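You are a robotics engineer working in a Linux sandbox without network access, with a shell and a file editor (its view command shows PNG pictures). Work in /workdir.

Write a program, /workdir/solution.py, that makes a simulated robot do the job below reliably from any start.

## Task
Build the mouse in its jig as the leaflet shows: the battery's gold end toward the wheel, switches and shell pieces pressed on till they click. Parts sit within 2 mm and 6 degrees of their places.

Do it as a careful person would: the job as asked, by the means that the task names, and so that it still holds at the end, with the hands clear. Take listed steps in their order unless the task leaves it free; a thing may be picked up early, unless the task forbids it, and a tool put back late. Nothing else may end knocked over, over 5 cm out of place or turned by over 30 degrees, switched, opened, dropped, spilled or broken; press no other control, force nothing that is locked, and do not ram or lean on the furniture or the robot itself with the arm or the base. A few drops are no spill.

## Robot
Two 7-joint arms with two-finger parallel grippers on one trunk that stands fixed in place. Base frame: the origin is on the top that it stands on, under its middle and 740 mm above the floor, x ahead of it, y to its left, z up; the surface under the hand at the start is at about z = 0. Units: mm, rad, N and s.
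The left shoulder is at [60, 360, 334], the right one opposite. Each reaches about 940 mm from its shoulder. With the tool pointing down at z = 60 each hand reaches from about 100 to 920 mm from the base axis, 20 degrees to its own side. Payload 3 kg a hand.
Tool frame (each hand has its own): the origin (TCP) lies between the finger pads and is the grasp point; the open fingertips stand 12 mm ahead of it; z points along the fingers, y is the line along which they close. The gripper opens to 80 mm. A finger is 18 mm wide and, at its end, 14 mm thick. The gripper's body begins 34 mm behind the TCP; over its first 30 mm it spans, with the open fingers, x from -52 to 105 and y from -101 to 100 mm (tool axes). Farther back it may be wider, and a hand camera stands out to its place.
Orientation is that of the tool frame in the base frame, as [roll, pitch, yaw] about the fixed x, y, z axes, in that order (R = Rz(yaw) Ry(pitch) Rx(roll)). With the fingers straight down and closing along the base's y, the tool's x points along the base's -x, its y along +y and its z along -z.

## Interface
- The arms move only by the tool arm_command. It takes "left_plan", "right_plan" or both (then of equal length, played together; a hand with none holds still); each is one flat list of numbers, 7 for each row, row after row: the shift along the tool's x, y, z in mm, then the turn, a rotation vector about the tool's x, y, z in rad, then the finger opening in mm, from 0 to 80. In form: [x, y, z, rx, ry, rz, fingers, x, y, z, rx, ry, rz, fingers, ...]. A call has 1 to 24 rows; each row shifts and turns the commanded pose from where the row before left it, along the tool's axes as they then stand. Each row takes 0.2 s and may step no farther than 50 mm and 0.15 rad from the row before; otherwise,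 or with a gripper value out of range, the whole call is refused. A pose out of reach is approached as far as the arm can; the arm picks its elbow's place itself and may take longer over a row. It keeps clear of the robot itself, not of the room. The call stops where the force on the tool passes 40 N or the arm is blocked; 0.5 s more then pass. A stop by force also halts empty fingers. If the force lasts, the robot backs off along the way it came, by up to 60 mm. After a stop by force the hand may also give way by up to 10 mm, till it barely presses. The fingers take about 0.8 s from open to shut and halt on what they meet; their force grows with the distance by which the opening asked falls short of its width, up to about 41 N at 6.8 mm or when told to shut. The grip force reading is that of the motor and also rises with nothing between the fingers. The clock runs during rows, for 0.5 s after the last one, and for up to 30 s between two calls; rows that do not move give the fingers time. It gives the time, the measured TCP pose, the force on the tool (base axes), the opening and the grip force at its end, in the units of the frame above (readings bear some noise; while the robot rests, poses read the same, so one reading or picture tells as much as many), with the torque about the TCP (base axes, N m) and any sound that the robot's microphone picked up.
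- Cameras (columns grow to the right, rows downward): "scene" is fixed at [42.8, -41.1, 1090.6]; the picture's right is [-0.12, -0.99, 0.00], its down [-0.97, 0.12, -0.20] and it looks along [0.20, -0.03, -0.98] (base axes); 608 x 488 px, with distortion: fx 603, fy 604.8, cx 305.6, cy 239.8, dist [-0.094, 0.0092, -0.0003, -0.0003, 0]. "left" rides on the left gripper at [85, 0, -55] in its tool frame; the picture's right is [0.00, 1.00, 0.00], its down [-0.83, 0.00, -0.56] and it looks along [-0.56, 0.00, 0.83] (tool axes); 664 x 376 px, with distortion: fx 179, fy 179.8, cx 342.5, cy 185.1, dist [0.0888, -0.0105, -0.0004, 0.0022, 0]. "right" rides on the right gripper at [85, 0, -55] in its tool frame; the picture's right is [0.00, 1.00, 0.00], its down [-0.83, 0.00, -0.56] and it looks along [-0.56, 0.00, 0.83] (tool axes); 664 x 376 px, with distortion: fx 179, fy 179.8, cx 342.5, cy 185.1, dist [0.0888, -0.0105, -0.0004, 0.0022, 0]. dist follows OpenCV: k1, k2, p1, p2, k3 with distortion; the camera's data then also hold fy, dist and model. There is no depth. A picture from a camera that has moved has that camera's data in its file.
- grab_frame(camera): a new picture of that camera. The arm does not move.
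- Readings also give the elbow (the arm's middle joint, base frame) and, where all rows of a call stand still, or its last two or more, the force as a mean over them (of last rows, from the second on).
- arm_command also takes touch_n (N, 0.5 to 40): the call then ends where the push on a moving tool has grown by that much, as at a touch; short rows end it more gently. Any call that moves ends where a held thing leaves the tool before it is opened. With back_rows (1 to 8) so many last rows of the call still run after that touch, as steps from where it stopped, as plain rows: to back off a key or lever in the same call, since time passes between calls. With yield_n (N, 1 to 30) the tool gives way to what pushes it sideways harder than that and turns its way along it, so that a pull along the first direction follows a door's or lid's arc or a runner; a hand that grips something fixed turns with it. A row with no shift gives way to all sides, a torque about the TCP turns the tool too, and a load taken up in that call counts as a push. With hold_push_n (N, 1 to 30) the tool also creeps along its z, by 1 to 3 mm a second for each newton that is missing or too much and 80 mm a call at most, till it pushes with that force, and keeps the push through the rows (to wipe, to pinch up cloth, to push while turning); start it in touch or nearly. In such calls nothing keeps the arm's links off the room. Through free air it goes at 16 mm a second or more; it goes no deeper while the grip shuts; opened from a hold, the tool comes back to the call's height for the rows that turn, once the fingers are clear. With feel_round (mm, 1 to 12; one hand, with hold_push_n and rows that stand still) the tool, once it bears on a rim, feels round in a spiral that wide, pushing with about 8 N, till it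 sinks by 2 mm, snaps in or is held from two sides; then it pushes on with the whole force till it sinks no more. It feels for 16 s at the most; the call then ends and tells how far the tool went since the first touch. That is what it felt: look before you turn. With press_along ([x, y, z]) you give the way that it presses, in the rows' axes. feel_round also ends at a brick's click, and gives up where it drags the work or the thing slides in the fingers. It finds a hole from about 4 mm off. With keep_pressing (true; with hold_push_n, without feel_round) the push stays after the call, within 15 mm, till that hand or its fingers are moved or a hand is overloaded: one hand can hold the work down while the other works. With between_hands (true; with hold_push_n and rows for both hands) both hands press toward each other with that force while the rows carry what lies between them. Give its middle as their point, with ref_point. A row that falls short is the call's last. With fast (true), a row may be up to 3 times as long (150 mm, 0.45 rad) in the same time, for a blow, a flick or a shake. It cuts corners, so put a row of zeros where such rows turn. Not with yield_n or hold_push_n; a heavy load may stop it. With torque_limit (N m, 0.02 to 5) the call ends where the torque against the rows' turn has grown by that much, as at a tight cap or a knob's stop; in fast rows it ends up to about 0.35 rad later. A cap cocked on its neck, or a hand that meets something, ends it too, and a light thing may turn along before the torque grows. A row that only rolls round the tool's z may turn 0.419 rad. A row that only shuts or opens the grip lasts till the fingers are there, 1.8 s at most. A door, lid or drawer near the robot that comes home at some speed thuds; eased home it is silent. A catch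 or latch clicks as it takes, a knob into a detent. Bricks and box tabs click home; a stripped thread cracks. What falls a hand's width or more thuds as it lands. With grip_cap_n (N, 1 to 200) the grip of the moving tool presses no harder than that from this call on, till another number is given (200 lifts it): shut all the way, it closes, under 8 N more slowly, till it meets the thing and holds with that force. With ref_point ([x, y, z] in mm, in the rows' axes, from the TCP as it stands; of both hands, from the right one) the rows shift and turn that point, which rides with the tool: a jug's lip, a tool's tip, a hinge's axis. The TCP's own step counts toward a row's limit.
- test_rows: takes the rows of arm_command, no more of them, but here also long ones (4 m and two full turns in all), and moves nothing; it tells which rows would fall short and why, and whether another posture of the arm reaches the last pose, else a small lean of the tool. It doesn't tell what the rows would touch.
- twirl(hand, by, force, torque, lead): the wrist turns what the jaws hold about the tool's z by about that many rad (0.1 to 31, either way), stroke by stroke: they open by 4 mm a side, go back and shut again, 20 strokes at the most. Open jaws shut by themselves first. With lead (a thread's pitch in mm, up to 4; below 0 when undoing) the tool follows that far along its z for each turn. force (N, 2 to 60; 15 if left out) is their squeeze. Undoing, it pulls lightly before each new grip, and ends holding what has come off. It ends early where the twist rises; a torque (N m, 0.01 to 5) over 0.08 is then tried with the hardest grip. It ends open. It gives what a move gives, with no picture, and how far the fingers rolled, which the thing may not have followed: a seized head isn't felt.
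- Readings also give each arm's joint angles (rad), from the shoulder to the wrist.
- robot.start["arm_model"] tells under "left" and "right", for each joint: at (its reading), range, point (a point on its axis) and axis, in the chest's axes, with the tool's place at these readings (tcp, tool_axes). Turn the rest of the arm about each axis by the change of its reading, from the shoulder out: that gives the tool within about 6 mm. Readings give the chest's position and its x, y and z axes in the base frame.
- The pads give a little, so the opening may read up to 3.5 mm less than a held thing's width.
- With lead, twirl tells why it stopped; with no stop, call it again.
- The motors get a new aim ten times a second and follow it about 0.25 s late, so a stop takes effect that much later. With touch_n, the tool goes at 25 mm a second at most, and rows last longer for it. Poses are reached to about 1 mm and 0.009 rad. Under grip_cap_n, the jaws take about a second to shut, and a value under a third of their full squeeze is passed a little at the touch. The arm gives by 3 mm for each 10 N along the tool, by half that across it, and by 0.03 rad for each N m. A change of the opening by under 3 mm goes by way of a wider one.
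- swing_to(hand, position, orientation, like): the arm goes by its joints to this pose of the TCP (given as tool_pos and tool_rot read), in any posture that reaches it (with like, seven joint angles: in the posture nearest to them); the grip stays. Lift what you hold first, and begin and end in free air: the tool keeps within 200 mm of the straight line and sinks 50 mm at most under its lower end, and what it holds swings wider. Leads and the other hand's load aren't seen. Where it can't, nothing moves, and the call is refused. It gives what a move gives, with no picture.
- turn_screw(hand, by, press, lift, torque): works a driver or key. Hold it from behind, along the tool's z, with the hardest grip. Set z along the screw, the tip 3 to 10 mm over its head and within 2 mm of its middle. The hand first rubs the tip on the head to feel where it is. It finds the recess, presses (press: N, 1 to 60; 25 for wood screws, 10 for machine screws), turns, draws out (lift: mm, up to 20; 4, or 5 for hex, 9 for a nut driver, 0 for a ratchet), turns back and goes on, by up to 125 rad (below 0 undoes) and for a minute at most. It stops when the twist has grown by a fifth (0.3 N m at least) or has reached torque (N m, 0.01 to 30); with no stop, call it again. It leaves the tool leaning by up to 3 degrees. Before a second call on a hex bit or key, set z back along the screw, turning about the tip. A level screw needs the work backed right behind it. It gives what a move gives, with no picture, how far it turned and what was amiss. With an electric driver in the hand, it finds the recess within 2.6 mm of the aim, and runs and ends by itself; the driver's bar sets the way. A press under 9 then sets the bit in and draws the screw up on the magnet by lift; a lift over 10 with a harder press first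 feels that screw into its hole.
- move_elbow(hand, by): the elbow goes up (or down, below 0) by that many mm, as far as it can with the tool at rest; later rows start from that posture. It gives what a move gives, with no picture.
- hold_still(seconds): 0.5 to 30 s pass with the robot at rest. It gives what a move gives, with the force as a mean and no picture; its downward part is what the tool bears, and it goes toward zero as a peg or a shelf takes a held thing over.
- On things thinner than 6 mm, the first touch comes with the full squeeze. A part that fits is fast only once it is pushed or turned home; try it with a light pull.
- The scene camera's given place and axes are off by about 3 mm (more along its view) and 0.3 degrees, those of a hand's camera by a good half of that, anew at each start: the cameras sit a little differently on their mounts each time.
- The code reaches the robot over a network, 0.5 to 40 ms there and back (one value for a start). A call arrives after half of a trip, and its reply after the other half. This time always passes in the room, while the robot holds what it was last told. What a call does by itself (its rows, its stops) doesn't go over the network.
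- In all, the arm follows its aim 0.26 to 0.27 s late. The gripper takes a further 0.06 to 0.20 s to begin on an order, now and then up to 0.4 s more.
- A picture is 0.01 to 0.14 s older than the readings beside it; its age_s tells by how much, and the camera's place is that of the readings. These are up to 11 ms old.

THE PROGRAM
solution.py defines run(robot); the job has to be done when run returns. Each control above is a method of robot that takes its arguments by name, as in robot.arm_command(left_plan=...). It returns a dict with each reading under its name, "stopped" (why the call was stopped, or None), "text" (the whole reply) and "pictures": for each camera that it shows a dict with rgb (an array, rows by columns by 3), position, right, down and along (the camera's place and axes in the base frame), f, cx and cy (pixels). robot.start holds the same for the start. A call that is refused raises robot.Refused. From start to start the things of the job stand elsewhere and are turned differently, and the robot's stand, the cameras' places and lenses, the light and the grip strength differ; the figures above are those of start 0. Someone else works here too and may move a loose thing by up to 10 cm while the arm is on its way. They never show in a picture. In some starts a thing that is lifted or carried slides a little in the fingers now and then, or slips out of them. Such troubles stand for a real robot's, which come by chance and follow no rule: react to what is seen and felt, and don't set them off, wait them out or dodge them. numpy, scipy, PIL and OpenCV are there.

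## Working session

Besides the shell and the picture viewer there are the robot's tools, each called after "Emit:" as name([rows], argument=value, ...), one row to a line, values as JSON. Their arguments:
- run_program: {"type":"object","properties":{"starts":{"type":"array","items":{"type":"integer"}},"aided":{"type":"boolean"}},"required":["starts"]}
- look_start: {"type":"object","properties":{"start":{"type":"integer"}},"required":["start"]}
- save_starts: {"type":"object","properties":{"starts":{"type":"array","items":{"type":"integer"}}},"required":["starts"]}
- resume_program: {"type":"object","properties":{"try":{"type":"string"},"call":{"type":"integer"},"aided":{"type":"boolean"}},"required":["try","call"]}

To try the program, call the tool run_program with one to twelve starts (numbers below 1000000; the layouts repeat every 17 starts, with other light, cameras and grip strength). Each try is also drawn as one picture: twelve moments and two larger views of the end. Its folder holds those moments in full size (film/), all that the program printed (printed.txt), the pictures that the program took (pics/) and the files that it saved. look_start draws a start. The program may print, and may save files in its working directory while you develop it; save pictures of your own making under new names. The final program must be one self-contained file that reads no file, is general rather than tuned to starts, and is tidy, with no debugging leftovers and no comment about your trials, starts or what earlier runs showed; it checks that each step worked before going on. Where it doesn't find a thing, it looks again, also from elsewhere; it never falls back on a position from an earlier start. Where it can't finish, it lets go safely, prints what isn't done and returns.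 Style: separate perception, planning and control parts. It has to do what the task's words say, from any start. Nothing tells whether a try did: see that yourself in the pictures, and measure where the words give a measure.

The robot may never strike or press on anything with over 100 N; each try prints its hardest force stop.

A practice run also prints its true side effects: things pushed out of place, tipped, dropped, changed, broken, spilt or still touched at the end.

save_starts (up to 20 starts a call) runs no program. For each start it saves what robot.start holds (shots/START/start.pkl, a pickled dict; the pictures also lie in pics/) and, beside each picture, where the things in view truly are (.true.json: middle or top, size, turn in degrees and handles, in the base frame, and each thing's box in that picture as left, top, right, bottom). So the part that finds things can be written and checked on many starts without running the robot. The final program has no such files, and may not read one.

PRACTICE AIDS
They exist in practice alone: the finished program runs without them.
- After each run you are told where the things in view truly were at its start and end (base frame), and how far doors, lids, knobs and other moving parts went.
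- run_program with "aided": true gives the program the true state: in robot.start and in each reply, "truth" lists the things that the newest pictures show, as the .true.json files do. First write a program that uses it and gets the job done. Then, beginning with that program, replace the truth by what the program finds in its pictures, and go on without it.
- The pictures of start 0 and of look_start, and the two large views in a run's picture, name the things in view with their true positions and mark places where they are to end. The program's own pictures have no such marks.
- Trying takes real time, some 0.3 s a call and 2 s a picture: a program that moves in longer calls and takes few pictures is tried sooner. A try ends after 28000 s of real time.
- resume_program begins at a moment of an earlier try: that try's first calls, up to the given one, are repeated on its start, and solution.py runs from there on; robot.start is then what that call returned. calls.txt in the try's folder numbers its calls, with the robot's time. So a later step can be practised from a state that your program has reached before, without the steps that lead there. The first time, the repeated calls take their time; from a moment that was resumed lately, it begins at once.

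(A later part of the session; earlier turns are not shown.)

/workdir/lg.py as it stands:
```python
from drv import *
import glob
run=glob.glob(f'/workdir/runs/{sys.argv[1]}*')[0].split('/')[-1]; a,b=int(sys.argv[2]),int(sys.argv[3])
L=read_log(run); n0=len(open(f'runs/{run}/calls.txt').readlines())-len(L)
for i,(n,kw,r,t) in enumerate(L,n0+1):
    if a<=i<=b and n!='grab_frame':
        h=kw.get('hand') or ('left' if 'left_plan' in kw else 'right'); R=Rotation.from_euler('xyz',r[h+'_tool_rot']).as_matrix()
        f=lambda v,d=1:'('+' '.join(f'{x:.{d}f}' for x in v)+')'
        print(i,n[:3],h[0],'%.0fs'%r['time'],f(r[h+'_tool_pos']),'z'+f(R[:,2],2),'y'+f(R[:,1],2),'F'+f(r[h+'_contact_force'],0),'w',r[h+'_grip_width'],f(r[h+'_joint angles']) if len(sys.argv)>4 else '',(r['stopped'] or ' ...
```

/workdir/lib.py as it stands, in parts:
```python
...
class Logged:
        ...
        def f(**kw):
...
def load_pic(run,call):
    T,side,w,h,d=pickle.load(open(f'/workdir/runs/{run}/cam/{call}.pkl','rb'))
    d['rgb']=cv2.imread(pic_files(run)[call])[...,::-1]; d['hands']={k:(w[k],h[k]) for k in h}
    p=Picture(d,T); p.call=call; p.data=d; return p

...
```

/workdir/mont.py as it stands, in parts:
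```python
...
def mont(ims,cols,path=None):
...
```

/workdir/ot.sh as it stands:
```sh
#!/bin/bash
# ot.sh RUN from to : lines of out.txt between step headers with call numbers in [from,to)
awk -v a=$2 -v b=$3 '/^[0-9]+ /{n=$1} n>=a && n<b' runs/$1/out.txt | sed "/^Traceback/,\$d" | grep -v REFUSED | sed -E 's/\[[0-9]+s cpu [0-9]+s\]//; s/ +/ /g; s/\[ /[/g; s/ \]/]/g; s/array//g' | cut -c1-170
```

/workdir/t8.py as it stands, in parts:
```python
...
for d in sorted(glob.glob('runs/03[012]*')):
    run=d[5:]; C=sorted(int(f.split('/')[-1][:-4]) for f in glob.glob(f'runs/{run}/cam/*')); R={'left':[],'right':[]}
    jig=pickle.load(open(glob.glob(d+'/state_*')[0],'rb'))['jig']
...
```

Emit:
run_program(starts=[67,68,69,70,71,72,73,74,79,66], aided=true)

```text
start 67: the program ran to its end; ended at 1162 s after 701 calls; force stops 0; side effects: none; picture: runs/033_start67/film.png
truly, at the start (base frame, mm): sensor lens middle [304.0, -76.0, 20.0], turned 130.0 degrees; mouse circuit board middle [466.0, 204.0, 21.0], turned 115.0 degrees; steel weight middle [304.0, -147.0, 19.0], turned 17.0 degrees; steel weight middle [225.0, -214.0, 19.0], turned -153.0 degrees; scroll wheel middle [305.0, 100.0, 26.0], turned -90.0 degrees; mouse battery middle [168.0, 221.0, 7.0], turned -1.0 degrees; red microswitch middle [389.0, 169.0, 17.0], turned 146.0 degrees; red microswitch middle [330.0, 248.0, 17.0], turned -13.0 degrees; nose strip middle [282.0, 65.0, 16.0], turned -40.0 degrees; orange speed key middle [420.0, -212.0, 16.0], turned -109.0 degrees; left mouse button middle [372.0, 271.0, 20.0], turned -96.0 degrees; right mouse button middle [515.0, 85.0, 19.0], turned -175.0 degrees; teal palm cover middle [440.0, -1.0, 28.0], turned -10.0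 degrees; mouse leaflet middle [625.0, 15.0, 133.0], turned -90.0 degrees; brown work board middle [350.0, 15.0, 15.0], turned -90.0 degrees; grey mouse base middle [300.0, 15.0, 19.0], turned -90.0 degrees
truly, at the end (base frame, mm): steel weight middle [277.0, -1.0, 22.0], turned 24.0 degrees; scroll wheel middle [334.0, 15.0, 37.0], turned -91.0 degrees; mouse battery middle [277.0, 16.0, 22.0], turned -91.0 degrees; nose strip middle [353.0, 15.0, 27.0], turned -92.0 degrees; orange speed key middle [314.0, 16.0, 37.0], turned -91.0 degrees; left mouse button middle [332.0, 32.0, 33.0], turned -90.0 degrees; right mouse button middle [331.0, -1.0, 33.0], turned -91.0 degrees; teal palm cover middle [275.0, 16.0, 33.0], turned -91.0 degrees
The mouse is built.
692 [1285s cpu 221s]

start 68: the program ran to its end; ended at 1191 s after 677 calls; force stops 0; side effects: none; picture: runs/033_start68/film.png
truly, at the start (base frame, mm): sensor lens middle [142.0, 33.0, 20.0], turned 146.0 degrees; mouse circuit board middle [415.0, -176.0, 21.0], turned -88.0 degrees; steel weight middle [311.0, 14.0, 19.0], turned -19.0 degrees; steel weight middle [361.0, -124.0, 19.0], turned 52.0 degrees; scroll wheel middle [255.0, 0.0, 26.0], turned -90.0 degrees; mouse battery middle [387.0, -58.0, 19.0], turned 100.0 degrees; red microswitch middle [264.0, 168.0, 17.0], turned 39.0 degrees; red microswitch middle [300.0, -158.0, 17.0], turned -9.0 degrees; nose strip middle [265.0, -382.0, 16.0], turned 124.0 degrees; orange speed key middle [318.0, -325.0, 16.0], turned -18.0 degrees; left mouse button middle [341.0, 38.0, 23.0], turned 69.0 degrees; right mouse button middle [119.0, -235.0, 8.0], turned 24.0 degrees; teal palm cover middle [110.0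, 141.0, 21.0], turned 94.0 degrees; mouse leaflet middle [574.0, -50.0, 133.0], turned -90.0 degrees; brown work board middle [300.0, -85.0, 15.0], turned -90.0 degrees; grey mouse base middle [250.0, -85.0, 19.0], turned -90.0 degrees
truly, at the end (base frame, mm): steel weight middle [228.0, -68.0, 22.0], turned -138.0 degrees; steel weight middle [227.0, -102.0, 22.0], turned 170.0 degrees; scroll wheel middle [285.0, -87.0, 37.0], turned -91.0 degrees; mouse battery middle [227.0, -85.0, 21.0], turned -91.0 degrees; nose strip middle [303.0, -86.0, 27.0], turned -91.0 degrees; orange speed key middle [265.0, -86.0, 37.0], turned -91.0 degrees; left mouse button middle [282.0, -69.0, 33.0], turned -89.0 degrees; right mouse button middle [282.0, -103.0, 33.0], turned -92.0 degrees; teal palm cover middle [226.0, -85.0, 33.0], turned -91.0 degrees
The mouse is built.
672 [1355s cpu 249s]

start 69: the program ran to its end; ended at 1593 s after 928 calls; force stops 1, the hardest at 40 N; side effects: none; picture: runs/033_start69/film.png
truly, at the start (base frame, mm): sensor lens middle [159.0, 179.0, 8.0], turned -77.0 degrees; mouse circuit board middle [483.0, 130.0, 21.0], turned 148.0 degrees; steel weight middle [169.0, -140.0, 7.0], turned 161.0 degrees; scroll wheel middle [305.0, 100.0, 26.0], turned -90.0 degrees; mouse battery middle [408.0, 42.0, 19.0], turned 99.0 degrees; red microswitch middle [311.0, 306.0, 17.0], turned 161.0 degrees; red microswitch middle [404.0, 141.0, 17.0], turned 57.0 degrees; nose strip middle [165.0, -200.0, 4.0], turned 9.0 degrees; orange speed key middle [383.0, 4.0, 16.0], turned 74.0 degrees; left mouse button middle [372.0, -188.0, 20.0], turned -151.0 degrees; right mouse button middle [461.0, -108.0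, 20.0], turned 105.0 degrees; teal palm cover middle [424.0, 243.0, 28.0], turned 156.0 degrees; mouse leaflet middle [625.0, 15.0, 133.0], turned -90.0 degrees; brown work board middle [350.0, 15.0, 15.0], turned -90.0 degrees; grey mouse base middle [300.0, 15.0, 19.0], turned -90.0 degrees
truly, at the end (base frame, mm): steel weight middle [277.0, 32.0, 22.0], turned -146.0 degrees; scroll wheel middle [335.0, 15.0, 37.0], turned -90.0 degrees; mouse battery middle [276.0, 15.0, 22.0], turned -90.0 degrees; nose strip middle [352.0, 15.0, 28.0], turned -89.0 degrees; orange speed key middle [313.0, 15.0, 36.0], turned -90.0 degrees; left mouse button middle [331.0, 32.0, 33.0], turned -89.0 degrees; right mouse button middle [331.0, -1.0, 33.0], turned -90.0 degrees; teal palm cover middle [275.0, 15.0, 33.0], turned -90.0 degrees
!! 230 it slipped out of the fingers
!! 299 it slid in the fingers
!! 472 it did not go into its seat
!! 607 it slipped out of the fingers
!! 648 the other hand missed it
!! 658 it slipped out of the fingers
!! 729 it slipped out of the fingers
!! 815 it slipped out of the fingers
The mouse is built.
923 [1488s cpu 231s]

start 70: the program ran to its end; ended at 1400 s after 632 calls; force stops 1, the hardest at 43 N; side effects: ms base was pushed out of place; picture: runs/033_start70/film.png
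truly, at the start (base frame, mm): sensor lens middle [458.0, 75.0, 20.0], turned -145.0 degrees; mouse circuit board middle [193.0, -93.0, 21.0], turned -92.0 degrees; steel weight middle [280.0, -142.0, 19.0], turned -35.0 degrees; steel weight middle [437.0, -295.0, 19.0], turned -124.0 degrees; scroll wheel middle [305.0, 0.0, 26.0], turned -90.0 degrees; mouse battery middle [192.0, 88.0, 19.0], turned 48.0 degrees; red microswitch middle [422.0, 93.0, 17.0], turned 66.0 degrees; red microswitch middle [433.0, -20.0, 17.0], turned -64.0 degrees; nose strip middle [259.0, 40.0, 16.0], turned -107.0 degrees; orange speed key middle [262.0, -272.0, 16.0], turned -77.0 degrees; left mouse button middle [392.0, -170.0, 20.0], turned -156.0 degrees; right mouse button middle [426.0, -223.0, 20.0], turned -26.0 degrees; teal palm cover middle [371.0, 230.0, 28.0], turned 111.0 degrees; mouse leaflet middle [625.0, -85.0, 133.0], turned -90.0 degrees; brown work board middle [350.0, -85.0, 15.0], turned -90.0 degrees; grey mouse base middle [300.0, -85.0, 19.0], turned -90.0 degrees
truly, at the end (base frame, mm): sensor lens middle [397.0, -72.0, 26.0], turned 120.0 degrees; mouse circuit board middle [232.0, -201.0, 25.0], turned -70.0 degrees; steel weight middle [280.0, -142.0, 19.0], turned -35.0 degrees; steel weight middle [437.0, -295.0, 19.0], turned -124.0 degrees; scroll wheel middle [373.0, -77.0, 29.0], turned 135.0 degrees; mouse battery middle [192.0, 88.0, 19.0], turned 48.0 degrees; red microswitch middle [239.0, -185.0, 25.0], turned 110.0 degrees; red microswitch middle [247.0, -208.0, 21.0], turned -70.0 degrees; nose strip middle [259.0, 40.0, 16.0], turned -107.0 degrees; orange speed key middle [262.0, -272.0, 16.0], turned -77.0 degrees; left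 mouse button middle [392.0, -170.0, 20.0], turned -156.0 degrees; right mouse button middle [426.0, -223.0, 20.0], turned -26.0 degrees; teal palm cover middle [371.0, 231.0, 28.0], turned 111.0 degrees
!! 258 it does not sit in its place
!! 333 it does not sit in its place
!! 386 the fingers missed it
!! 429 the fingers missed it
!! 465 the fingers missed it
!! 509 the fingers missed it
!! 593 the fingers missed it
!! 606 the right arm stopped in a swing: stopped (right hand): the force on the tool passed its limit at 43 N
!! 615 the fingers missed it
Stopped at the wheel: the fingers missed it. Not fitted: wheel, battery, weight, weight, speed key, nose strip, left button, right button, palm cover.
631 [1884s cpu 730s]

start 71: the program ran to its end; ended at 1475 s after 914 calls; force stops 1, the hardest at 40 N; side effects: none; picture: runs/033_start71/film.png
truly, at the start (base frame, mm): sensor lens middle [462.0, 46.0, 20.0], turned 119.0 degrees; mouse circuit board middle [320.0, -258.0, 21.0], turned -138.0 degrees; steel weight middle [339.0, -372.0, 19.0], turned -83.0 degrees; steel weight middle [417.0, -91.0, 19.0], turned -157.0 degrees; scroll wheel middle [305.0, 0.0, 26.0], turned -90.0 degrees; mouse battery middle [455.0, -37.0, 19.0], turned 172.0 degrees; red microswitch middle [449.0, -216.0, 17.0], turned 116.0 degrees; red microswitch middle [460.0, 95.0, 17.0], turned 63.0 degrees; nose strip middle [385.0, -79.0, 16.0], turned -163.0 degrees; orange speed key middle [236.0, -343.0, 16.0], turned -124.0 degrees; left mouse button middle [159.0, 59.0, 8.0], turned -126.0 degrees; right mouse button middle [148.0, -225.0, 8.0], turned 146.0 degrees; teal palm cover middle [438.0, 145.0, 28.0], turned 92.0 degrees; mouse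 leaflet middle [626.0, -91.0, 133.0], turned -89.0 degrees; brown work board middle [350.0, -85.0, 15.0], turned -90.0 degrees; grey mouse base middle [300.0, -85.0, 19.0], turned -90.0 degrees
truly, at the end (base frame, mm): steel weight middle [276.0, -101.0, 22.0], turned -51.0 degrees; scroll wheel middle [333.0, -84.0, 37.0], turned -90.0 degrees; mouse battery middle [275.0, -84.0, 22.0], turned 90.0 degrees; nose strip middle [351.0, -84.0, 27.0], turned -92.0 degrees; orange speed key middle [312.0, -84.0, 37.0], turned -90.0 degrees; left mouse button middle [330.0, -68.0, 33.0], turned -90.0 degrees; right mouse button middle [330.0, -101.0, 33.0], turned -90.0 degrees; teal palm cover middle [274.0, -84.0, 33.0], turned -90.0 degrees
!! 138 it is no longer where it was seen
!! 231 it slipped out of the fingers
!! 303 it slipped out of the fingers
!! 539 it slipped out of the fingers
!! 748 it slipped out of the fingers
!! 788 it slid in the fingers
!! 792 the right arm stopped in a swing: stopped (left hand): the held thing left the tool; the commanded pose
!! 794 it slipped out of the fingers
!! 832 the right arm stopped on its way: out of reach
!! 877 it slid in the fingers
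The mouse is built.
906 [1385s cpu 187s]

start 72: the program ran to its end; ended at 1400 s after 791 calls; force stops 0; side effects: none; picture: runs/033_start72/film.png
truly, at the start (base frame, mm): sensor lens middle [232.0, 169.0, 20.0], turned 102.0 degrees; mouse circuit board middle [136.0, 118.0, 21.0], turned 49.0 degrees; steel weight middle [406.0, 7.0, 19.0], turned -107.0 degrees; steel weight middle [157.0, -64.0, 19.0], turned 40.0 degrees; scroll wheel middle [255.0, 0.0, 26.0], turned -90.0 degrees; mouse battery middle [348.0, -244.0, 19.0], turned -155.0 degrees; nose strip middle [97.0, -111.0, 4.0], turned 28.0 degrees; orange speed key middle [437.0, -79.0, 16.0], turned -179.0 degrees; left mouse button middle [370.0, 121.0, 20.0], turned -16.0 degrees; right mouse button middle [132.0, -4.0, 11.0], turned 11.0 degrees; teal palm cover middle [378.0, -165.0, 28.0], turned -60.0 degrees; mouse leaflet middle [581.0, -117.0, 133.0], turned -89.0 degrees; brown work board middle [300.0, -85.0, 15.0], turned -90.0 degrees; grey mouse base middle [250.0, -85.0, 19.0], turned -90.0 degrees
truly, at the end (base frame, mm): mouse circuit board middle [276.0, -84.0, 30.0], turned -89.0 degrees; scroll wheel middle [284.0, -84.0, 37.0], turned -89.0 degrees; red microswitch middle [288.0, -97.0, 27.0], turned 90.0 degrees; nose strip middle [302.0, -84.0, 27.0], turned -90.0 degrees; orange speed key middle [264.0, -85.0, 37.0], turned -89.0 degrees; left mouse button middle [281.0, -68.0, 33.0], turned -89.0 degrees; right mouse button middle [282.0, -101.0, 32.0], turned -89.0 degrees; teal palm cover middle [225.0, -85.0, 33.0], turned -89.0 degrees
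!! 372 it slipped out of the fingers
!! 591 it slipped out of the fingers
!! 606 it is no longer where it was seen
!! 619 it slipped out of the fingers
!! 633 it is no longer where it was seen
!! 745 it slid in the fingers
The mouse is built.
785 [1415s cpu 247s]

start 73: the program ran to its end; ended at 1238 s after 736 calls; force stops 0; side effects: none; picture: runs/033_start73/film.png
truly, at the start (base frame, mm): sensor lens middle [215.0, 77.0, 20.0], turned -73.0 degrees; mouse circuit board middle [467.0, -107.0, 21.0], turned -29.0 degrees; steel weight middle [237.0, 15.0, 19.0], turned 23.0 degrees; steel weight middle [248.0, 70.0, 19.0], turned 147.0 degrees; scroll wheel middle [305.0, 50.0, 26.0], turned -90.0 degrees; mouse battery middle [402.0, -214.0, 19.0], turned 10.0 degrees; nose strip middle [453.0, -23.0, 16.0], turned 94.0 degrees; orange speed key middle [447.0, 43.0, 16.0], turned 63.0 degrees; left mouse button middle [352.0, 166.0, 28.0], turned -28.0 degrees; right mouse button middle [139.0, -170.0, 8.0], turned -11.0 degrees; teal palm cover middle [387.0, 264.0, 28.0], turned 34.0 degrees; mouse leaflet middle [624.0, -32.0, 133.0], turned -89.0 degrees; brown work board middle [350.0, -35.0, 15.0], turned -90.0 degrees
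truly, at the end (base frame, mm): steel weight middle [276.0, -17.0, 22.0], turned 1.0 degrees; steel weight middle [276.0, -50.0, 22.0], turned 103.0 degrees; scroll wheel middle [333.0, -34.0, 37.0], turned -90.0 degrees; mouse battery middle [276.0, -34.0, 22.0], turned -91.0 degrees; orange speed key middle [313.0, -34.0, 37.0], turned -91.0 degrees; left mouse button middle [331.0, -18.0, 33.0], turned -90.0 degrees; right mouse button middle [330.0, -51.0, 33.0], turned -91.0 degrees; teal palm cover middle [274.0, -34.0, 33.0], turned -91.0 degrees
!! 124 it is no longer where it was seen
!! 406 it is no longer where it was seen
!! 484 it is no longer where it was seen
!! 498 the fingers missed it
The mouse is built.
729 [1309s cpu 211s]

start 74: the program ran to its end; ended at 680 s after 438 calls; force stops 0; side effects: none; picture: runs/033_start74/film.png
truly, at the start (base frame, mm): sensor lens middle [180.0, -44.0, 8.0], turned 83.0 degrees; mouse circuit board middle [193.0, -96.0, 21.0], turned -60.0 degrees; steel weight middle [239.0, -282.0, 19.0], turned -117.0 degrees; steel weight middle [463.0, -159.0, 19.0], turned -78.0 degrees; scroll wheel middle [305.0, 50.0, 26.0], turned -90.0 degrees; mouse battery middle [462.0, -205.0, 19.0], turned -7.0 degrees; red microswitch middle [326.0, 138.0, 17.0], turned -80.0 degrees; red microswitch middle [414.0, 170.0, 17.0], turned 96.0 degrees; nose strip middle [182.0, -279.0, 4.0], turned 176.0 degrees; orange speed key middle [146.0, -169.0, 2.0], turned -163.0 degrees; left mouse button middle [380.0, -184.0, 20.0], turned 93.0 degrees; right mouse button middle [209.0, -258.0, 20.0], turned 77.0 degrees; teal palm cover middle [233.0, 260.0, 28.0], turned -162.0 degrees; mouse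 leaflet middle [625.0, -35.0, 133.0], turned -90.0 degrees; brown work board middle [350.0, -35.0, 15.0], turned -90.0 degrees; grey mouse base middle [300.0, -35.0, 19.0], turned -90.0 degrees
truly, at the end (base frame, mm): sensor lens middle [312.0, -34.0, 22.0], turned 90.0 degrees; mouse circuit board middle [326.0, -34.0, 30.0], turned -89.0 degrees; steel weight middle [277.0, -18.0, 22.0], turned -172.0 degrees; steel weight middle [277.0, -52.0, 22.0], turned -135.0 degrees; scroll wheel middle [335.0, -34.0, 37.0], turned -89.0 degrees; mouse battery middle [277.0, -34.0, 21.0], turned -89.0 degrees; red microswitch middle [337.0, -21.0, 27.0], turned -90.0 degrees; red microswitch middle [338.0, -46.0, 27.0], turned 89.0 degrees; nose strip middle [182.0, -279.0, 4.0], turned 176.0 degrees; orange speed key middle [313.0, -34.0, 37.0], turned -89.0 degrees; left mouse button middle [380.0, -184.0, 20.0], turned 93.0 degrees; right mouse button middle [411.0, 6.0, 20.0], turned 84.0 degrees; teal palm cover middle [233.0, 260.0, 28.0], turned -162.0 degrees
!! 363 the right arm stopped on its way: out of reach
!! 364 there is no room to grasp it
!! 372 there is no room to grasp it
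!! 379 there is no room to grasp it
!! 386 there is no room to grasp it
!! 401 the right arm stopped on its way: out of reach
!! 402 there is no room to grasp it
!! 409 there is no room to grasp it
!! 416 there is no room to grasp it
Stopped at the nose strip: the right arm stopped on its way: out of reach. Not fitted: nose strip, left button, right button, palm cover.
433 [726s cpu 115s]

start 79: the program ran to its end; ended at 1571 s after 865 calls; force stops 0; side effects: none; picture: runs/033_start79/film.png
truly, at the start (base frame, mm): sensor lens middle [122.0, -46.0, 8.0], turned -137.0 degrees; mouse circuit board middle [242.0, 272.0, 21.0], turned -165.0 degrees; steel weight middle [416.0, 18.0, 19.0], turned 75.0 degrees; steel weight middle [101.0, -2.0, 7.0], turned -140.0 degrees; scroll wheel middle [255.0, 50.0, 26.0], turned -90.0 degrees; mouse battery middle [162.0, 192.0, 19.0], turned -59.0 degrees; red microswitch middle [239.0, 148.0, 17.0], turned 132.0 degrees; red microswitch middle [141.0, -154.0, 17.0], turned -102.0 degrees; nose strip middle [366.0, 21.0, 16.0], turned 171.0 degrees; orange speed key middle [406.0, -91.0, 16.0], turned -145.0 degrees; left mouse button middle [346.0, -201.0, 20.0], turned -49.0 degrees; right mouse button middle [335.0, -87.0, 20.0], turned -76.0 degrees; teal palm cover middle [333.0, 235.0, 28.0], turned -136.0 degrees; mouse leaflet middle [578.0, -57.0, 133.0], turned -90.0 degrees
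truly, at the end (base frame, mm): sensor lens middle [262.0, -35.0, 22.0], turned -90.0 degrees; mouse circuit board middle [276.0, -35.0, 30.0], turned -90.0 degrees; steel weight middle [226.0, -52.0, 22.0], turned -72.0 degrees; steel weight middle [88.0, -4.0, 6.0], turned -86.0 degrees; scroll wheel middle [284.0, -35.0, 37.0], turned -90.0 degrees; mouse battery middle [225.0, -35.0, 22.0], turned 90.0 degrees; red microswitch middle [287.0, -47.0, 27.0], turned 89.0 degrees; red microswitch middle [287.0, -22.0, 27.0], turned -89.0 degrees; nose strip middle [302.0, -35.0, 27.0], turned -90.0 degrees; orange speed key middle [263.0, -35.0, 37.0], turned -90.0 degrees; left mouse button middle [281.0, -18.0, 33.0], turned -90.0 degrees; right mouse button middle [335.0, -87.0, 20.0], turned -76.0 degrees; teal palm cover middle [333.0, 235.0, 28.0], turned -136.0 degrees; grey mouse base middle [250.0, -34.0, 19.0], turned -90.0 degrees; brown work board middle [300.0, -35.0, 15.0], turned -90.0 degrees; mouse leaflet middle [578.0, -57.0, 133.0], turned -90.0 degrees
!! 278 the left arm stopped on its way: out of reach
!! 285 the left arm stopped on its way: out of reach
!! 292 it is no longer where it was seen
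!! 337 the fingers missed it
!! 394 the fingers missed it
!! 422 the other hand missed it
!! 433 the left arm stopped on its way: out of reach
!! 819 it does not sit in its place
!! 831 there is no room to grasp it
!! 836 there is no room to grasp it
!! 841 there is no room to grasp it
!! 846 there is no room to grasp it
KeyError: 'dev setbacks'
851 [1435s cpu 269s]

start 66: the program ran to its end; ended at 1488 s after 831 calls; force stops 0; side effects: none; picture: runs/033_start66/film.png
truly, at the start (base frame, mm): sensor lens middle [394.0, -76.0, 20.0], turned -156.0 degrees; mouse circuit board middle [408.0, -145.0, 21.0], turned -93.0 degrees; steel weight middle [340.0, -233.0, 19.0], turned 135.0 degrees; steel weight middle [141.0, 27.0, 19.0], turned -178.0 degrees; scroll wheel middle [255.0, 50.0, 26.0], turned -90.0 degrees; mouse battery middle [423.0, 12.0, 19.0], turned 80.0 degrees; red microswitch middle [409.0, 47.0, 17.0], turned -156.0 degrees; nose strip middle [371.0, 37.0, 16.0], turned -29.0 degrees; orange speed key middle [156.0, -28.0, 16.0], turned -23.0 degrees; left mouse button middle [89.0, -94.0, 8.0], turned 100.0 degrees; right mouse button middle [265.0, -98.0, 20.0], turned -5.0 degrees; teal palm cover middle [361.0, 167.0, 28.0], turned 41.0 degrees; mouse leaflet middle [575.0, -35.0, 133.0], turned -90.0 degrees; brown work board middle [300.0, -35.0, 15.0], turned -90.0 degrees; grey mouse base middle [250.0, -35.0, 19.0], turned -90.0 degrees
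truly, at the end (base frame, mm): mouse circuit board middle [275.0, -34.0, 30.0], turned -90.0 degrees; steel weight middle [225.0, -51.0, 22.0], turned 100.0 degrees; scroll wheel middle [283.0, -33.0, 37.0], turned -90.0 degrees; nose strip middle [301.0, -34.0, 27.0], turned -87.0 degrees; orange speed key middle [262.0, -34.0, 37.0], turned -89.0 degrees; left mouse button middle [280.0, -17.0, 33.0], turned -89.0 degrees; right mouse button middle [280.0, -50.0, 33.0], turned -90.0 degrees; teal palm cover middle [224.0, -34.0, 33.0], turned -90.0 degrees
!! 620 the other hand missed it
The mouse is built.
829 [1601s cpu 348s]
```

```bash
cd /workdir; ./ot.sh 033_start70 120 430 | cut -c1-150 | head -90
```

```text
137 lens 
 again 0.97 0.1 cost 1.8
 grasp left [-0. -0.37 0.19] [0.1 -0.2 -0.] width 4.1 of 4.8 [-0.5 1. -0.3] 0
 held 1 [-0.23 -0.26 -0.19] [0.2 0.1 -0.3] 15 0.45 4.1
 hover 148 left [-0.57 0. 23.78] [180. 0. 3.2]
 held 1 [-0.22 -0.31 -0.22] [-0.1 0.3 -0.5] 25 0.73 4.1
 poke [0.49 0.14 1.61] False 4.1
 poke [-0.61 -0.66 -0.59] False 4.1
 base 160 [-0.73 -0.97 -0.02] [-0. -0. -0.] 1.84 placed [-0.12 0.48 -0.28] [0.5 -0.2 -0.1] 1.11 true [0.3 0.3 0.2] yaw -90.0 tilt 0
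160 circuit board 
 again 0.75 0.47 cost 0.7
 grasp left [-0.43 -0.11 -0.2] [-0.1 0.2 -0.] width 14.0 of 14.3 [-0.3 0.3 0.4] 0
 held 1 [-0.08 -0.09 0.08] [-0.2 -0.1 -0.2] 130 0.89 14.0
 hover 171 left [-0. 33.64 19.8] [127.1 127.1 -0.5]
 held 1 [0.19 -0.15 0.18] [-0.5 0.1 0.1] 160 1.09 14.0
 poke [-0.01 -0.88 -0.54] False 14.0
 base 181 [-0.84 -0.94 -0.04] [-0. 0. -0.] 1.71 placed [0.04 -0.27 -0.31] [0.4 -0.3 0.1] 1.28 true [0.4 0.4 -0.1] yaw -90.0 tilt 0
181 switch 
 again 0.87 0.34 cost 2.6
 grasp left [0.09 0.17 -0.33] [-0.1 -0. 0.1] width 11.8 of 12.7 [0.1 -0.2 0.5] 0
 held 1 [-0.12 -0.14 -0.06] [-0. -0.1 -0.1] 20 0.59 11.8
 hover 192 left [5.66 -0. 15.87] [180. 0. 0.4]
 held 1 [-0.13 -0.22 -0.14] [-0.2 -0.1 0.] 28 0.86 11.8
 poke [0.04 0.67 -0.24] True 11.8
 base 202 [-0.86 -0.5 -0.05] [-0. 0. -0.2] 1.66 placed [-0.12 0.2 -0.5] [0.4 -2.6 0.4] 1.08 true [0.5 0.3 0.1] yaw 90.0 tilt 0
202 switch 
 again 0.89 0.08 cost 2.5
 grasp left [0.33 0.18 0.02] [-0. 0.3 -0.3] width 11.8 of 12.7 [-0.1 0.2 0.] 0
 held 1 [-0.3 -0.12 -0.27] [-0.1 0. -0.] 27 0.8 11.8
 hover 213 left [5.42 -0. 16.22] [-0. 179.6 0.]
 held 1 [-0.21 -0.1 -0.23] [-0.1 0.3 0.] 21 0.71 11.8
 poke [0.1 -0.4 -0.59] True 11.8
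 base 223 [-0.69 -0.38 -0.06] [-0. 0. 0.] 1.7 placed [0.31 -0.12 -0.22] [-1.1 0.3 0.1] 0.98 true [-0.3 -0. -0.2] yaw -90.0 tilt 0
223 wheel 
 review 229 [0.48 0.18 -0.19] [0.1 -0. -0.6] 0.95
 again 0.53 0.1 cost 1.2
 grasp left [-0.05 -0.21 -0.22] [-0. 0. 0.1] width 5.9 of 7.2 [1.3 0. 0.2] 0
 held 1 [0.03 -0.06 0.] [-0.7 -0. 0.5] 13 0.62 5.9
 hover 241 left [0. -0.04 16.88] [127.3 127.3 -0.]
 held 1 [0.13 0.1 0.12] [0.2 -0. 0.1] 13 0.57 5.9
 poke [0.22 0. -0.13] False 5.9
 base 252 [-0.67 -0.39 -0.07] [-0. -0. -0.1] 1.33 placed [2.68 0.02 2.8] [0. -11.7 -0.3] 0.26 true [-69.4 57.3 19.7] yaw -91.0 tilt 74
 base 258 [-0.54 -0.52 -0.08] [-0. -0. 0.1] 1.35 placed [-0.05 0.28 3.46] [0. -6.2 4.8] 0.33 true [25.4 24.6 23.] yaw 120.0 tilt 62
!! 258 it does not sit in its place 
259 wheel 
 examined 272 [379. -138. 17.] 8 2 False None
 !! the left arm stopped in a swing: stopped (left hand): the held thing left the tool; the commanded pose is now the measured one [[1.28 0.6 -0.02 1.
 examined 288 [237. -207. 23.] 796 3 True ('wheel', ([239.7, -201.3, 31.9]), 0.72)
 examined 288 [237. -207. 23.] 434 3 True None
 again 0.63 0.17 cost 1.8
 grasp left [0.45 -0.2 0.59] [-0.1 0.1 -0.1] width 5.8 of 7.2 [-0.8 -0.3 0.6] 0
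 held 1 [0.02 -0.14 -0.03] [-0.5 0. 0.3] 14 0.59 5.8
 hover 300 left [0.07 -0.17 17.69] [126.8 126.8 -1.2]
 held 1 [-0.11 -0.12 -0.13] [-0.7 0. 0.4] 16 0.7 5.8
 poke [1.24 0.64 -1.42] False 5.8
 base 311 [-0.52 -0.43 -0.12] [-0. -0. 0.] 1.34 placed [-0.81 -1.88 -3.15] [-0. 0.6 -0.7] 0.67 true [1.5 -0.1 -7.3] yaw -90.0 tilt 79
 base 317 [-0.66 -0.49 -0.12] [-0. -0. 0.] 1.32 placed [-0.52 1.2 -4.83] [-0. 6.9 -3.3] 0.78 true [-1.5 0. -5.7] yaw -90.0 tilt 79
 press [0.07 0.26 -4.99] [-0.1 -0.1 -0.] False [0.08 33.79 48.2]
 base 327 [-0.77 -0.75 -0.12] [-0. -0. 0.1] 1.44 placed [-0.66 -0.55 -2.79] [0. -3.5 -1.4] 0.69 true [0.5 -0.2 -7.7] yaw -90.0 tilt 79
 base 333 [-0.66 -0.56 -0.11] [-0. -0. 0.] 1.34 placed [-1.01 -2.93 -1.65] [0. 5.2 11.3] 0.41 true [2.7 -0.4 -8.9] yaw -90.0 tilt 79
!! 333 it does not sit in its place 
334 wheel 
 examined 346 [236. -196. 23.] 769 3 True None
 examined 358 [252. -199. 16.] 801 3 True None
 examined 367 [372. -165. 16.] 13 2 False None
 in mouse 375 [(([10., 39., 13.]), 0.68, True), (([-6., 29., 25.]), 0.53, True)]
 in mouse 375 [(([8., 14., 18.]), 0.57, True), (([-13., 15., 28.]), 0.57, True)]
 in mouse 375 [(([13., 31., 21.]), 0.61, True), (([11., 28., 24.]), 0.66, True)]
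 in mouse 375 [(([-17., 29., 20.]), 0.55, True), (([-14., 28., 25.]), 0.57, True)]
 in mouse 375 [(([16., 11., 13.]), 0.66, True), (([13., 13., 23.]), 0.59, True)]
 in mouse 375 [(([-17., 15., 24.]), 0.72, True), (([-15., 15., 31.]), 0.69, True)]
 in mouse 375 [(([3., 47., 12.]), 0.6, True), (([4., 47., 23.]), 0.26, True)]
 in mouse 375 [(([2., -11., 18.]), 0.86, True), (([-9., 2., 26.]), 0.71, True)]
 again 0.86 0.13 cost 1.8
 grasp right [0.02 0.02 0.04] [-0. 0. -0.1] width 0.1 of 7.2 [0.1 0.9 -0.7] 0
!! 386 the fingers missed it 
386 wheel 
 review 391 [-2.94 -0.85 0.16] [0. 0.3 0.6] 0.5
 examined 403 [236. -196. 23.] 751 3 True None
 examined 412 [230. -182. 16.] 794 3 True None
 in mouse 420 [(([-11., -24., 10.]), 0.69, True), (([-3., -17., 25.]), 0.7, True)]
 in mouse 420 [(([-6., -5., 19.]), 0.73, True), (([-3., -4., 24.]), 0.69, True)]
 in mouse 420 [(([16., -24., 12.]), 0.65, True), (([12., -15., 24.]), 0.48, True)]
 in mouse 420 [(([12., -9., 20.]), 0.67, True), (([8., 2., 27.]), 0.57, True)]
 in mouse 420 [(([-13., -21., 13.]), 0.77, True), (([-8., -14., 22.]), 0.58, True)]
 in mouse 420 [(([-16., -8., 13.]), 0.67, True), (([-7., -1., 22.]), 0.61, True)]
 in mouse 420 [(([-11., -33., 10.]), 0.64, True), (([-4., -26., 25.]), 0.61, True)]
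 in mouse 420 [(([-5., 14., 22.]), 0.6, True), (([-4., 13., 25.]), 0.59, True)]
 in mouse 420 [(([8., -40., 9.]), 0.64, True), (([11., -28., 28.]), 0.45, True)]
 in mouse 420 [(([21., 12., 20.]), 0.58, True), (([9., 19., 29.]), 0.56, True)]
```

```bash
cd /workdir && python lg.py 033_start70 241 253; python lg.py 033_start70 272 280; cat > t9.py <<'EOF'
from drv import *
import glob
run=sys.argv[1]; a,b=map(int,sys.argv[2:4])
C=sorted(int(f.split('/')[-1][:-4]) for f in glob.glob(f'runs/{run}/cam/*')); T=[]
for c in [c for c in C if a<=c<=b]:
    p=load_pic(run,c); im=np.uint8(p.rgb[:330,30:630,::-1]).copy(); cv2.putText(im,f"{c} {p.data['side']}",(3,15),0,.5,(0,0,255)); T.append(im)
mont(T[:6],2,'v/a.jpg')
EOF
python t9.py 033_start70 242 255
```

```text
241 arm l 394s (333.3 -83.2 75.3) z(0.00 0.00 -1.00) y(-0.00 -1.00 -0.00) F(-0 0 -1) w 5.9   
243 swi l 395s (333.4 -84.6 69.0) z(0.00 0.00 -1.00) y(-0.00 -1.00 -0.00) F(1 -1 -1) w 5.9   
244 arm l 400s (333.3 -84.8 53.3) z(0.00 0.00 -1.00) y(-0.00 -1.00 -0.00) F(-0 0 2) w 5.9   
245 arm l 401s (333.4 -84.8 53.3) z(0.00 0.00 -1.00) y(-0.00 -1.00 -0.00) F(1 0 2) w 5.9   
246 arm l 403s (333.3 -84.6 51.9) z(0.00 0.00 -1.00) y(-0.00 -1.00 -0.00) F(0 -1 0) w 14.1   
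247 arm l 404s (334.7 -82.4 110.0) z(-0.00 0.00 -1.00) y(0.00 -1.00 -0.00) F(-0 -1 -1) w 14.1   
248 swi l 406s (270.3 -55.3 69.1) z(0.00 0.00 -1.00) y(-0.54 -0.84 -0.00) F(-0 0 0) w 14.1   
250 swi l 408s (256.0 -21.3 105.1) z(-0.25 -0.01 -0.97) y(-0.39 -0.92 0.11) F(0 -0 -0) w 14.1   
251 swi l 409s (268.2 -29.6 73.4) z(-0.31 -0.03 -0.95) y(-0.02 -1.00 0.04) F(-1 0 -0) w 14.1   
253 swi l 411s (300.3 -5.2 96.7) z(-0.43 0.01 -0.90) y(0.07 -1.00 -0.04) F(-2 1 -0) w 14.1   
273 swi l 442s (353.4 -140.3 113.5) z(-0.34 0.10 -0.94) y(-0.04 -1.00 -0.09) F(0 -1 -1) w 14.1   
274 swi l 444s (303.1 -211.4 72.2) z(-0.06 -0.02 -1.00) y(0.34 -0.94 -0.00) F(0 0 -0) w 14.1   
276 swi l 446s (239.9 -198.2 115.9) z(-0.04 0.02 -1.00) y(0.20 -0.98 -0.03) F(0 0 -0) w 10.1   the held thing left the tool; the commanded pose  
277 arm l 446s (240.0 -198.0 146.1) z(-0.04 0.02 -1.00) y(0.20 -0.98 -0.03) F(1 1 0) w 10.1   
278 swi l 451s (348.2 -253.9 78.6) z(-0.28 0.31 -0.91) y(0.42 0.89 0.17) F(0 0 -0) w 10.1   
280 swi l 453s (319.2 -210.1 116.1) z(-0.12 -0.04 -0.99) y(-0.45 0.89 0.02) F(0 0 0) w 10.1   
```

View /workdir/v/a.jpg

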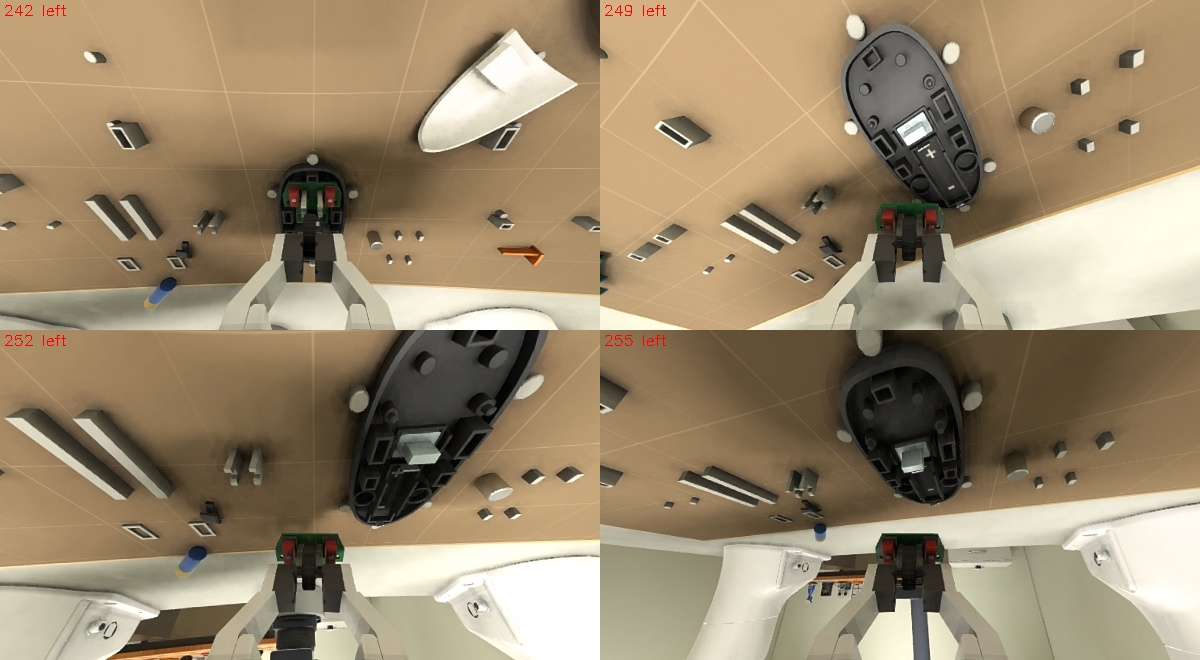

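```bash
cd /workdir && ./ot.sh 033_start79 255 640 | grep -v -E "still|held 1|hover" | cut -c1-150
```

```text
262 battery 
 again 1.03 0.18 cost 6.2
!! 269 the right arm stopped on its way: out of reach 
270 battery 
 again 0.85 0.12 cost 6.8
!! 278 the left arm stopped on its way: out of reach 
279 battery 
 again 0.85 0.32 cost 13.4
!! 285 the left arm stopped on its way: out of reach 
286 battery 
 again -0.12 0.41 cost 14.0
!! 292 it is no longer where it was seen 
292 battery 
 review 298 [2.9 -3.02 -0.] [-0. -0. 4.6] -0.03
 examined 306 [167. 179. 22.] 595 2 False ('battery', ([169.3, 180.1, 19.1]), 1.01)
 again 0.92 0.2 cost 2.7
 grasp right [0.73 0.58 -0.14] [0. 0. 0.2] width 12.9 of 14.0 [0.3 -0.5 0.6] 0
 poke [-0.64 0.3 4.42] False 12.9
 base 327 [1.05 0.82 -0.06] [-0. -0. 0.2] 1.69 placed [0.32 0.26 -0.1] [0.4 0. -0.] 1.09 true [0.2 -0.5 -0.4] yaw 90.0 tilt 124
327 weight 
 again 0.78 0.16 cost 2.6
 grasp right [0.49 0.03 -0.] [-0.1 -0.1 0.] width 0.2 of 10.7 [-0.3 0.5 0.] 0
!! 337 the fingers missed it 
337 weight 
 review 342 [-3.76 1.3 0.01] [-0. -0. -0.] 0.25
 again 1.03 0.21 cost 3.1
 grasp right [0.04 0.13 0.07] [-0.1 0.1 -0.] width 9.5 of 10.9 [0.2 -0.5 0.] 0
 poke [-0.07 -0.31 1.17] False 9.5
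 base 365 [0.54 0.26 -0.06] [-0. -0. 0.9] 1.68 placed [-0.08 1.14 0.4] [9.7 4.6 0.] 1.53 true [-1.1 -0.1 0.5] yaw 24.0 tilt 0
 base 371 [0.55 0.28 -0.07] [-0. -0. 0.9] 1.6 placed [0.36 0.41 -0.13] [0.2 0.5 -0.] 1.52 true [-0.4 0.3 1.] yaw 24.0 tilt 0
371 weight 
 in mouse 384 [(([-4., 50., 7.]), 0.66, False), (([5., 47., 24.]), 0.37, True)]
 in mouse 384 [(([-18., 29., 8.]), 0.55, False), (([-12., 36., 17.]), 0.65, True)]
 in mouse 384 [(([-3., 50., 8.]), 0.6, False), (([4., 40., 28.]), 0.58, False)]
 in mouse 384 [(([17., 29., 12.]), 0.45, True), (([14., 35., 23.]), 0.54, True)]
 in mouse 384 [(([-19., 15., 11.]), 0.86, False), (([-13., 16., 20.]), 0.57, True)]
 in mouse 384 [(([-0., 9., 16.]), 0.64, True), (([-1., 9., 20.]), 0.55, True)]
 in mouse 384 [(([20., 15., 13.]), 0.5, True), (([13., 15., 19.]), 0.53, True)]
 in mouse 384 [(([-19., -7., 10.]), 0.59, False), (([-12., -4., 23.]), 0.54, True)]
 in mouse 384 [(([1., 9., 16.]), 0.63, True), (([4., -5., 22.]), 0.55, True)]
 in mouse 384 [(([16., -4., 12.]), 0.57, True), (([7., -5., 20.]), 0.55, True)]
 in mouse 384 [(([-17., -22., 9.]), 1.18, False), (([-19., -21., 21.]), 0.66, True)]
 in mouse 384 [(([-13., -22., 14.]), 0.67, True), (([-7., -14., 27.]), 0.55, True)]
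 in mouse 384 [(([17., -20., 8.]), 0.62, True), (([7., -19., 26.]), 0.4, True)]
 in mouse 384 [(([-18., -27., 15.]), 0.7, True), (([-20., -26., 18.]), 0.59, True)]
 in mouse 384 [(([14., -38., 7.]), 0.6, False), (([6., -31., 27.]), 0.52, True)]
 in mouse 384 [(([17., -27., 9.]), 0.46, True), (([7., -35., 24.]), 0.33, True)]
 in mouse 384 [(([1., -47., 11.]), 0.55, False), (([-3., -55., 17.]), 0.37, True)]
 again 0.55 0.17 cost 5.2
 grasp left [-0.25 0.14 0.12] [-0. -0.1 -0.1] width 0.0 of 10.9 [-0.1 -0.9 0.4] 0
!! 394 the fingers missed it 
394 weight 
 review 401 [-0.05 -1.18 -0.06] [7.9 -1.2 16.4] 0.61
 again 0.88 0.09 cost 5.8
 grasp right [-0.1 -0.15 -0.1] [-0. 0.2 -0.] width 9.5 of 10.9 [-0.4 -0.3 0.6] 0
 held 2 [2.25 -0.32 1.99] [-0. -23.4 -0.] 13 0.68 9.5
 grasp left [0.95 2.07 -0.39] [-0. -0. -0.1] width 12.8 of 10.9 [-1.2 5.4 0.] 0
!! 422 the other hand missed it 
422 weight 
!! 433 the left arm stopped on its way: out of reach 
433 weight 
 held 3 [-1.98 -0.68 -0.38] [0. -22.3 0.2] 12 0.65 9.3
 laid 454 [389. -35. 23.] [-0.94 -0.22 5.03] [-0.1 0. 0.1] [0.84 0.55 -0.]
 examined 461 [389. -35. 23.] 94 2 False ('weight', ([388.7, -36.8, 19.1]), 1.02)
 again 1.08 0.35 cost 3.5
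 grasp right [-0.14 -0.28 0.69] [-0.1 0.1 0.] width 9.5 of 10.9 [-0.9 -0.3 2.9] 0
 poke [-0.5 0.83 3.98] False 9.5
 poke [-0.11 -0.02 1.68] False 9.5
 base 484 [0.08 0.54 -0.07] [-0. -0. -0.] 1.52 placed [0.29 0.27 -0.22] [1.2 -1.1 0.] 1.41 true [0.2 0.4 1.1] yaw -72.0 tilt 0
484 speed key 
 again 0.91 0.11 cost 5.6
 grasp left [0.24 -0.04 -0.25] [-0. 0.1 0.3] width 1.2 of 2.1 [0.2 0. 0.2] 0.8
 held 3 [-0.07 0.33 0.17] [0.1 -0.9 -0.5] 32 0.8 1.2
 held 2 [1.44 -0.08 -1.01] [0. 3.4 0.4] 18 0.66 1.2
 grasp right [0.06 0.07 -0.18] [-0. -0. -0.2] width 8.9 of 9.0 [0.1 -1.2 0.2] 0
 held 3 [0.27 -0.42 -0.59] [1. 0.4 0.2] 44 0.87 8.9
 poke [-0.29 -0.32 -0.39] True 8.9
 base 552 [-0.03 0.47 -0.06] [-0. -0. 0.] 1.62 placed [-0.33 -0.14 0.19] [0.9 -0.1 1.3] 1.09 true [-0.5 -0. 0.2] yaw -89.0 tilt 0
552 weight 
 base 558 [-0.02 0.52 -0.07] [-0. -0. 0.] 1.58 placed [-0.78 0.15 -5.24] [2.6 10.4 0.] 0.67 true [0.4 -34.7 6.1] yaw -72.0 tilt 0
 base 564 [0.03 0.5 -0.07] [-0. -0. -0.] 1.61 placed [0.03 -0.74 3.45] [11.5 -3.1 0.] 0.49 true [1.2 -33.9 -2.6] yaw -72.0 tilt 0
 press [0.01 -0.72 -4.84] [-0.1 -0.1 0.1] True [-17. -24. 28.1]
 base 573 [-0.06 0.51 -0.08] [-0. -0. 0.1] 1.57 placed [-0.08 -0.13 0.04] [-0.1 5.1 0.] 0.59 true [0.7 -34. 0.8] yaw -72.0 tilt 0
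573 nose strip 
 again 0.45 0.04 cost 5.0
 grasp right [0.25 -0.27 0.16] [0. 0.1 0.] width 8.4 of 9.4 [-1. 0.3 -0.5] 0
 held 3 [0.53 0.24 -0.18] [-0.1 -1.8 -0.5] 27 0.78 8.5
 held 2 [-1.32 -0.24 -0.54] [0. 6.9 0.8] 18 0.66 8.5
 grasp left [0.36 -0.36 0.13] [0.3 0.1 -0.1] width 8.4 of 9.4 [-0.3 -0.4 0.2] 0
 held 3 [0.65 0.24 0.71] [-0.1 7.4 -0.1] 32 0.88 8.4
 poke [-0.23 -0.84 0.23] True 8.4
 base 641 [0.07 -0.39 -0.07] [-0. -0. 0.3] 1.62 placed [0.08 0.04 0.55] [2.1 0. -1.1] 0.66 true [-0. -0. -0.4] yaw -90.0 tilt 0
```

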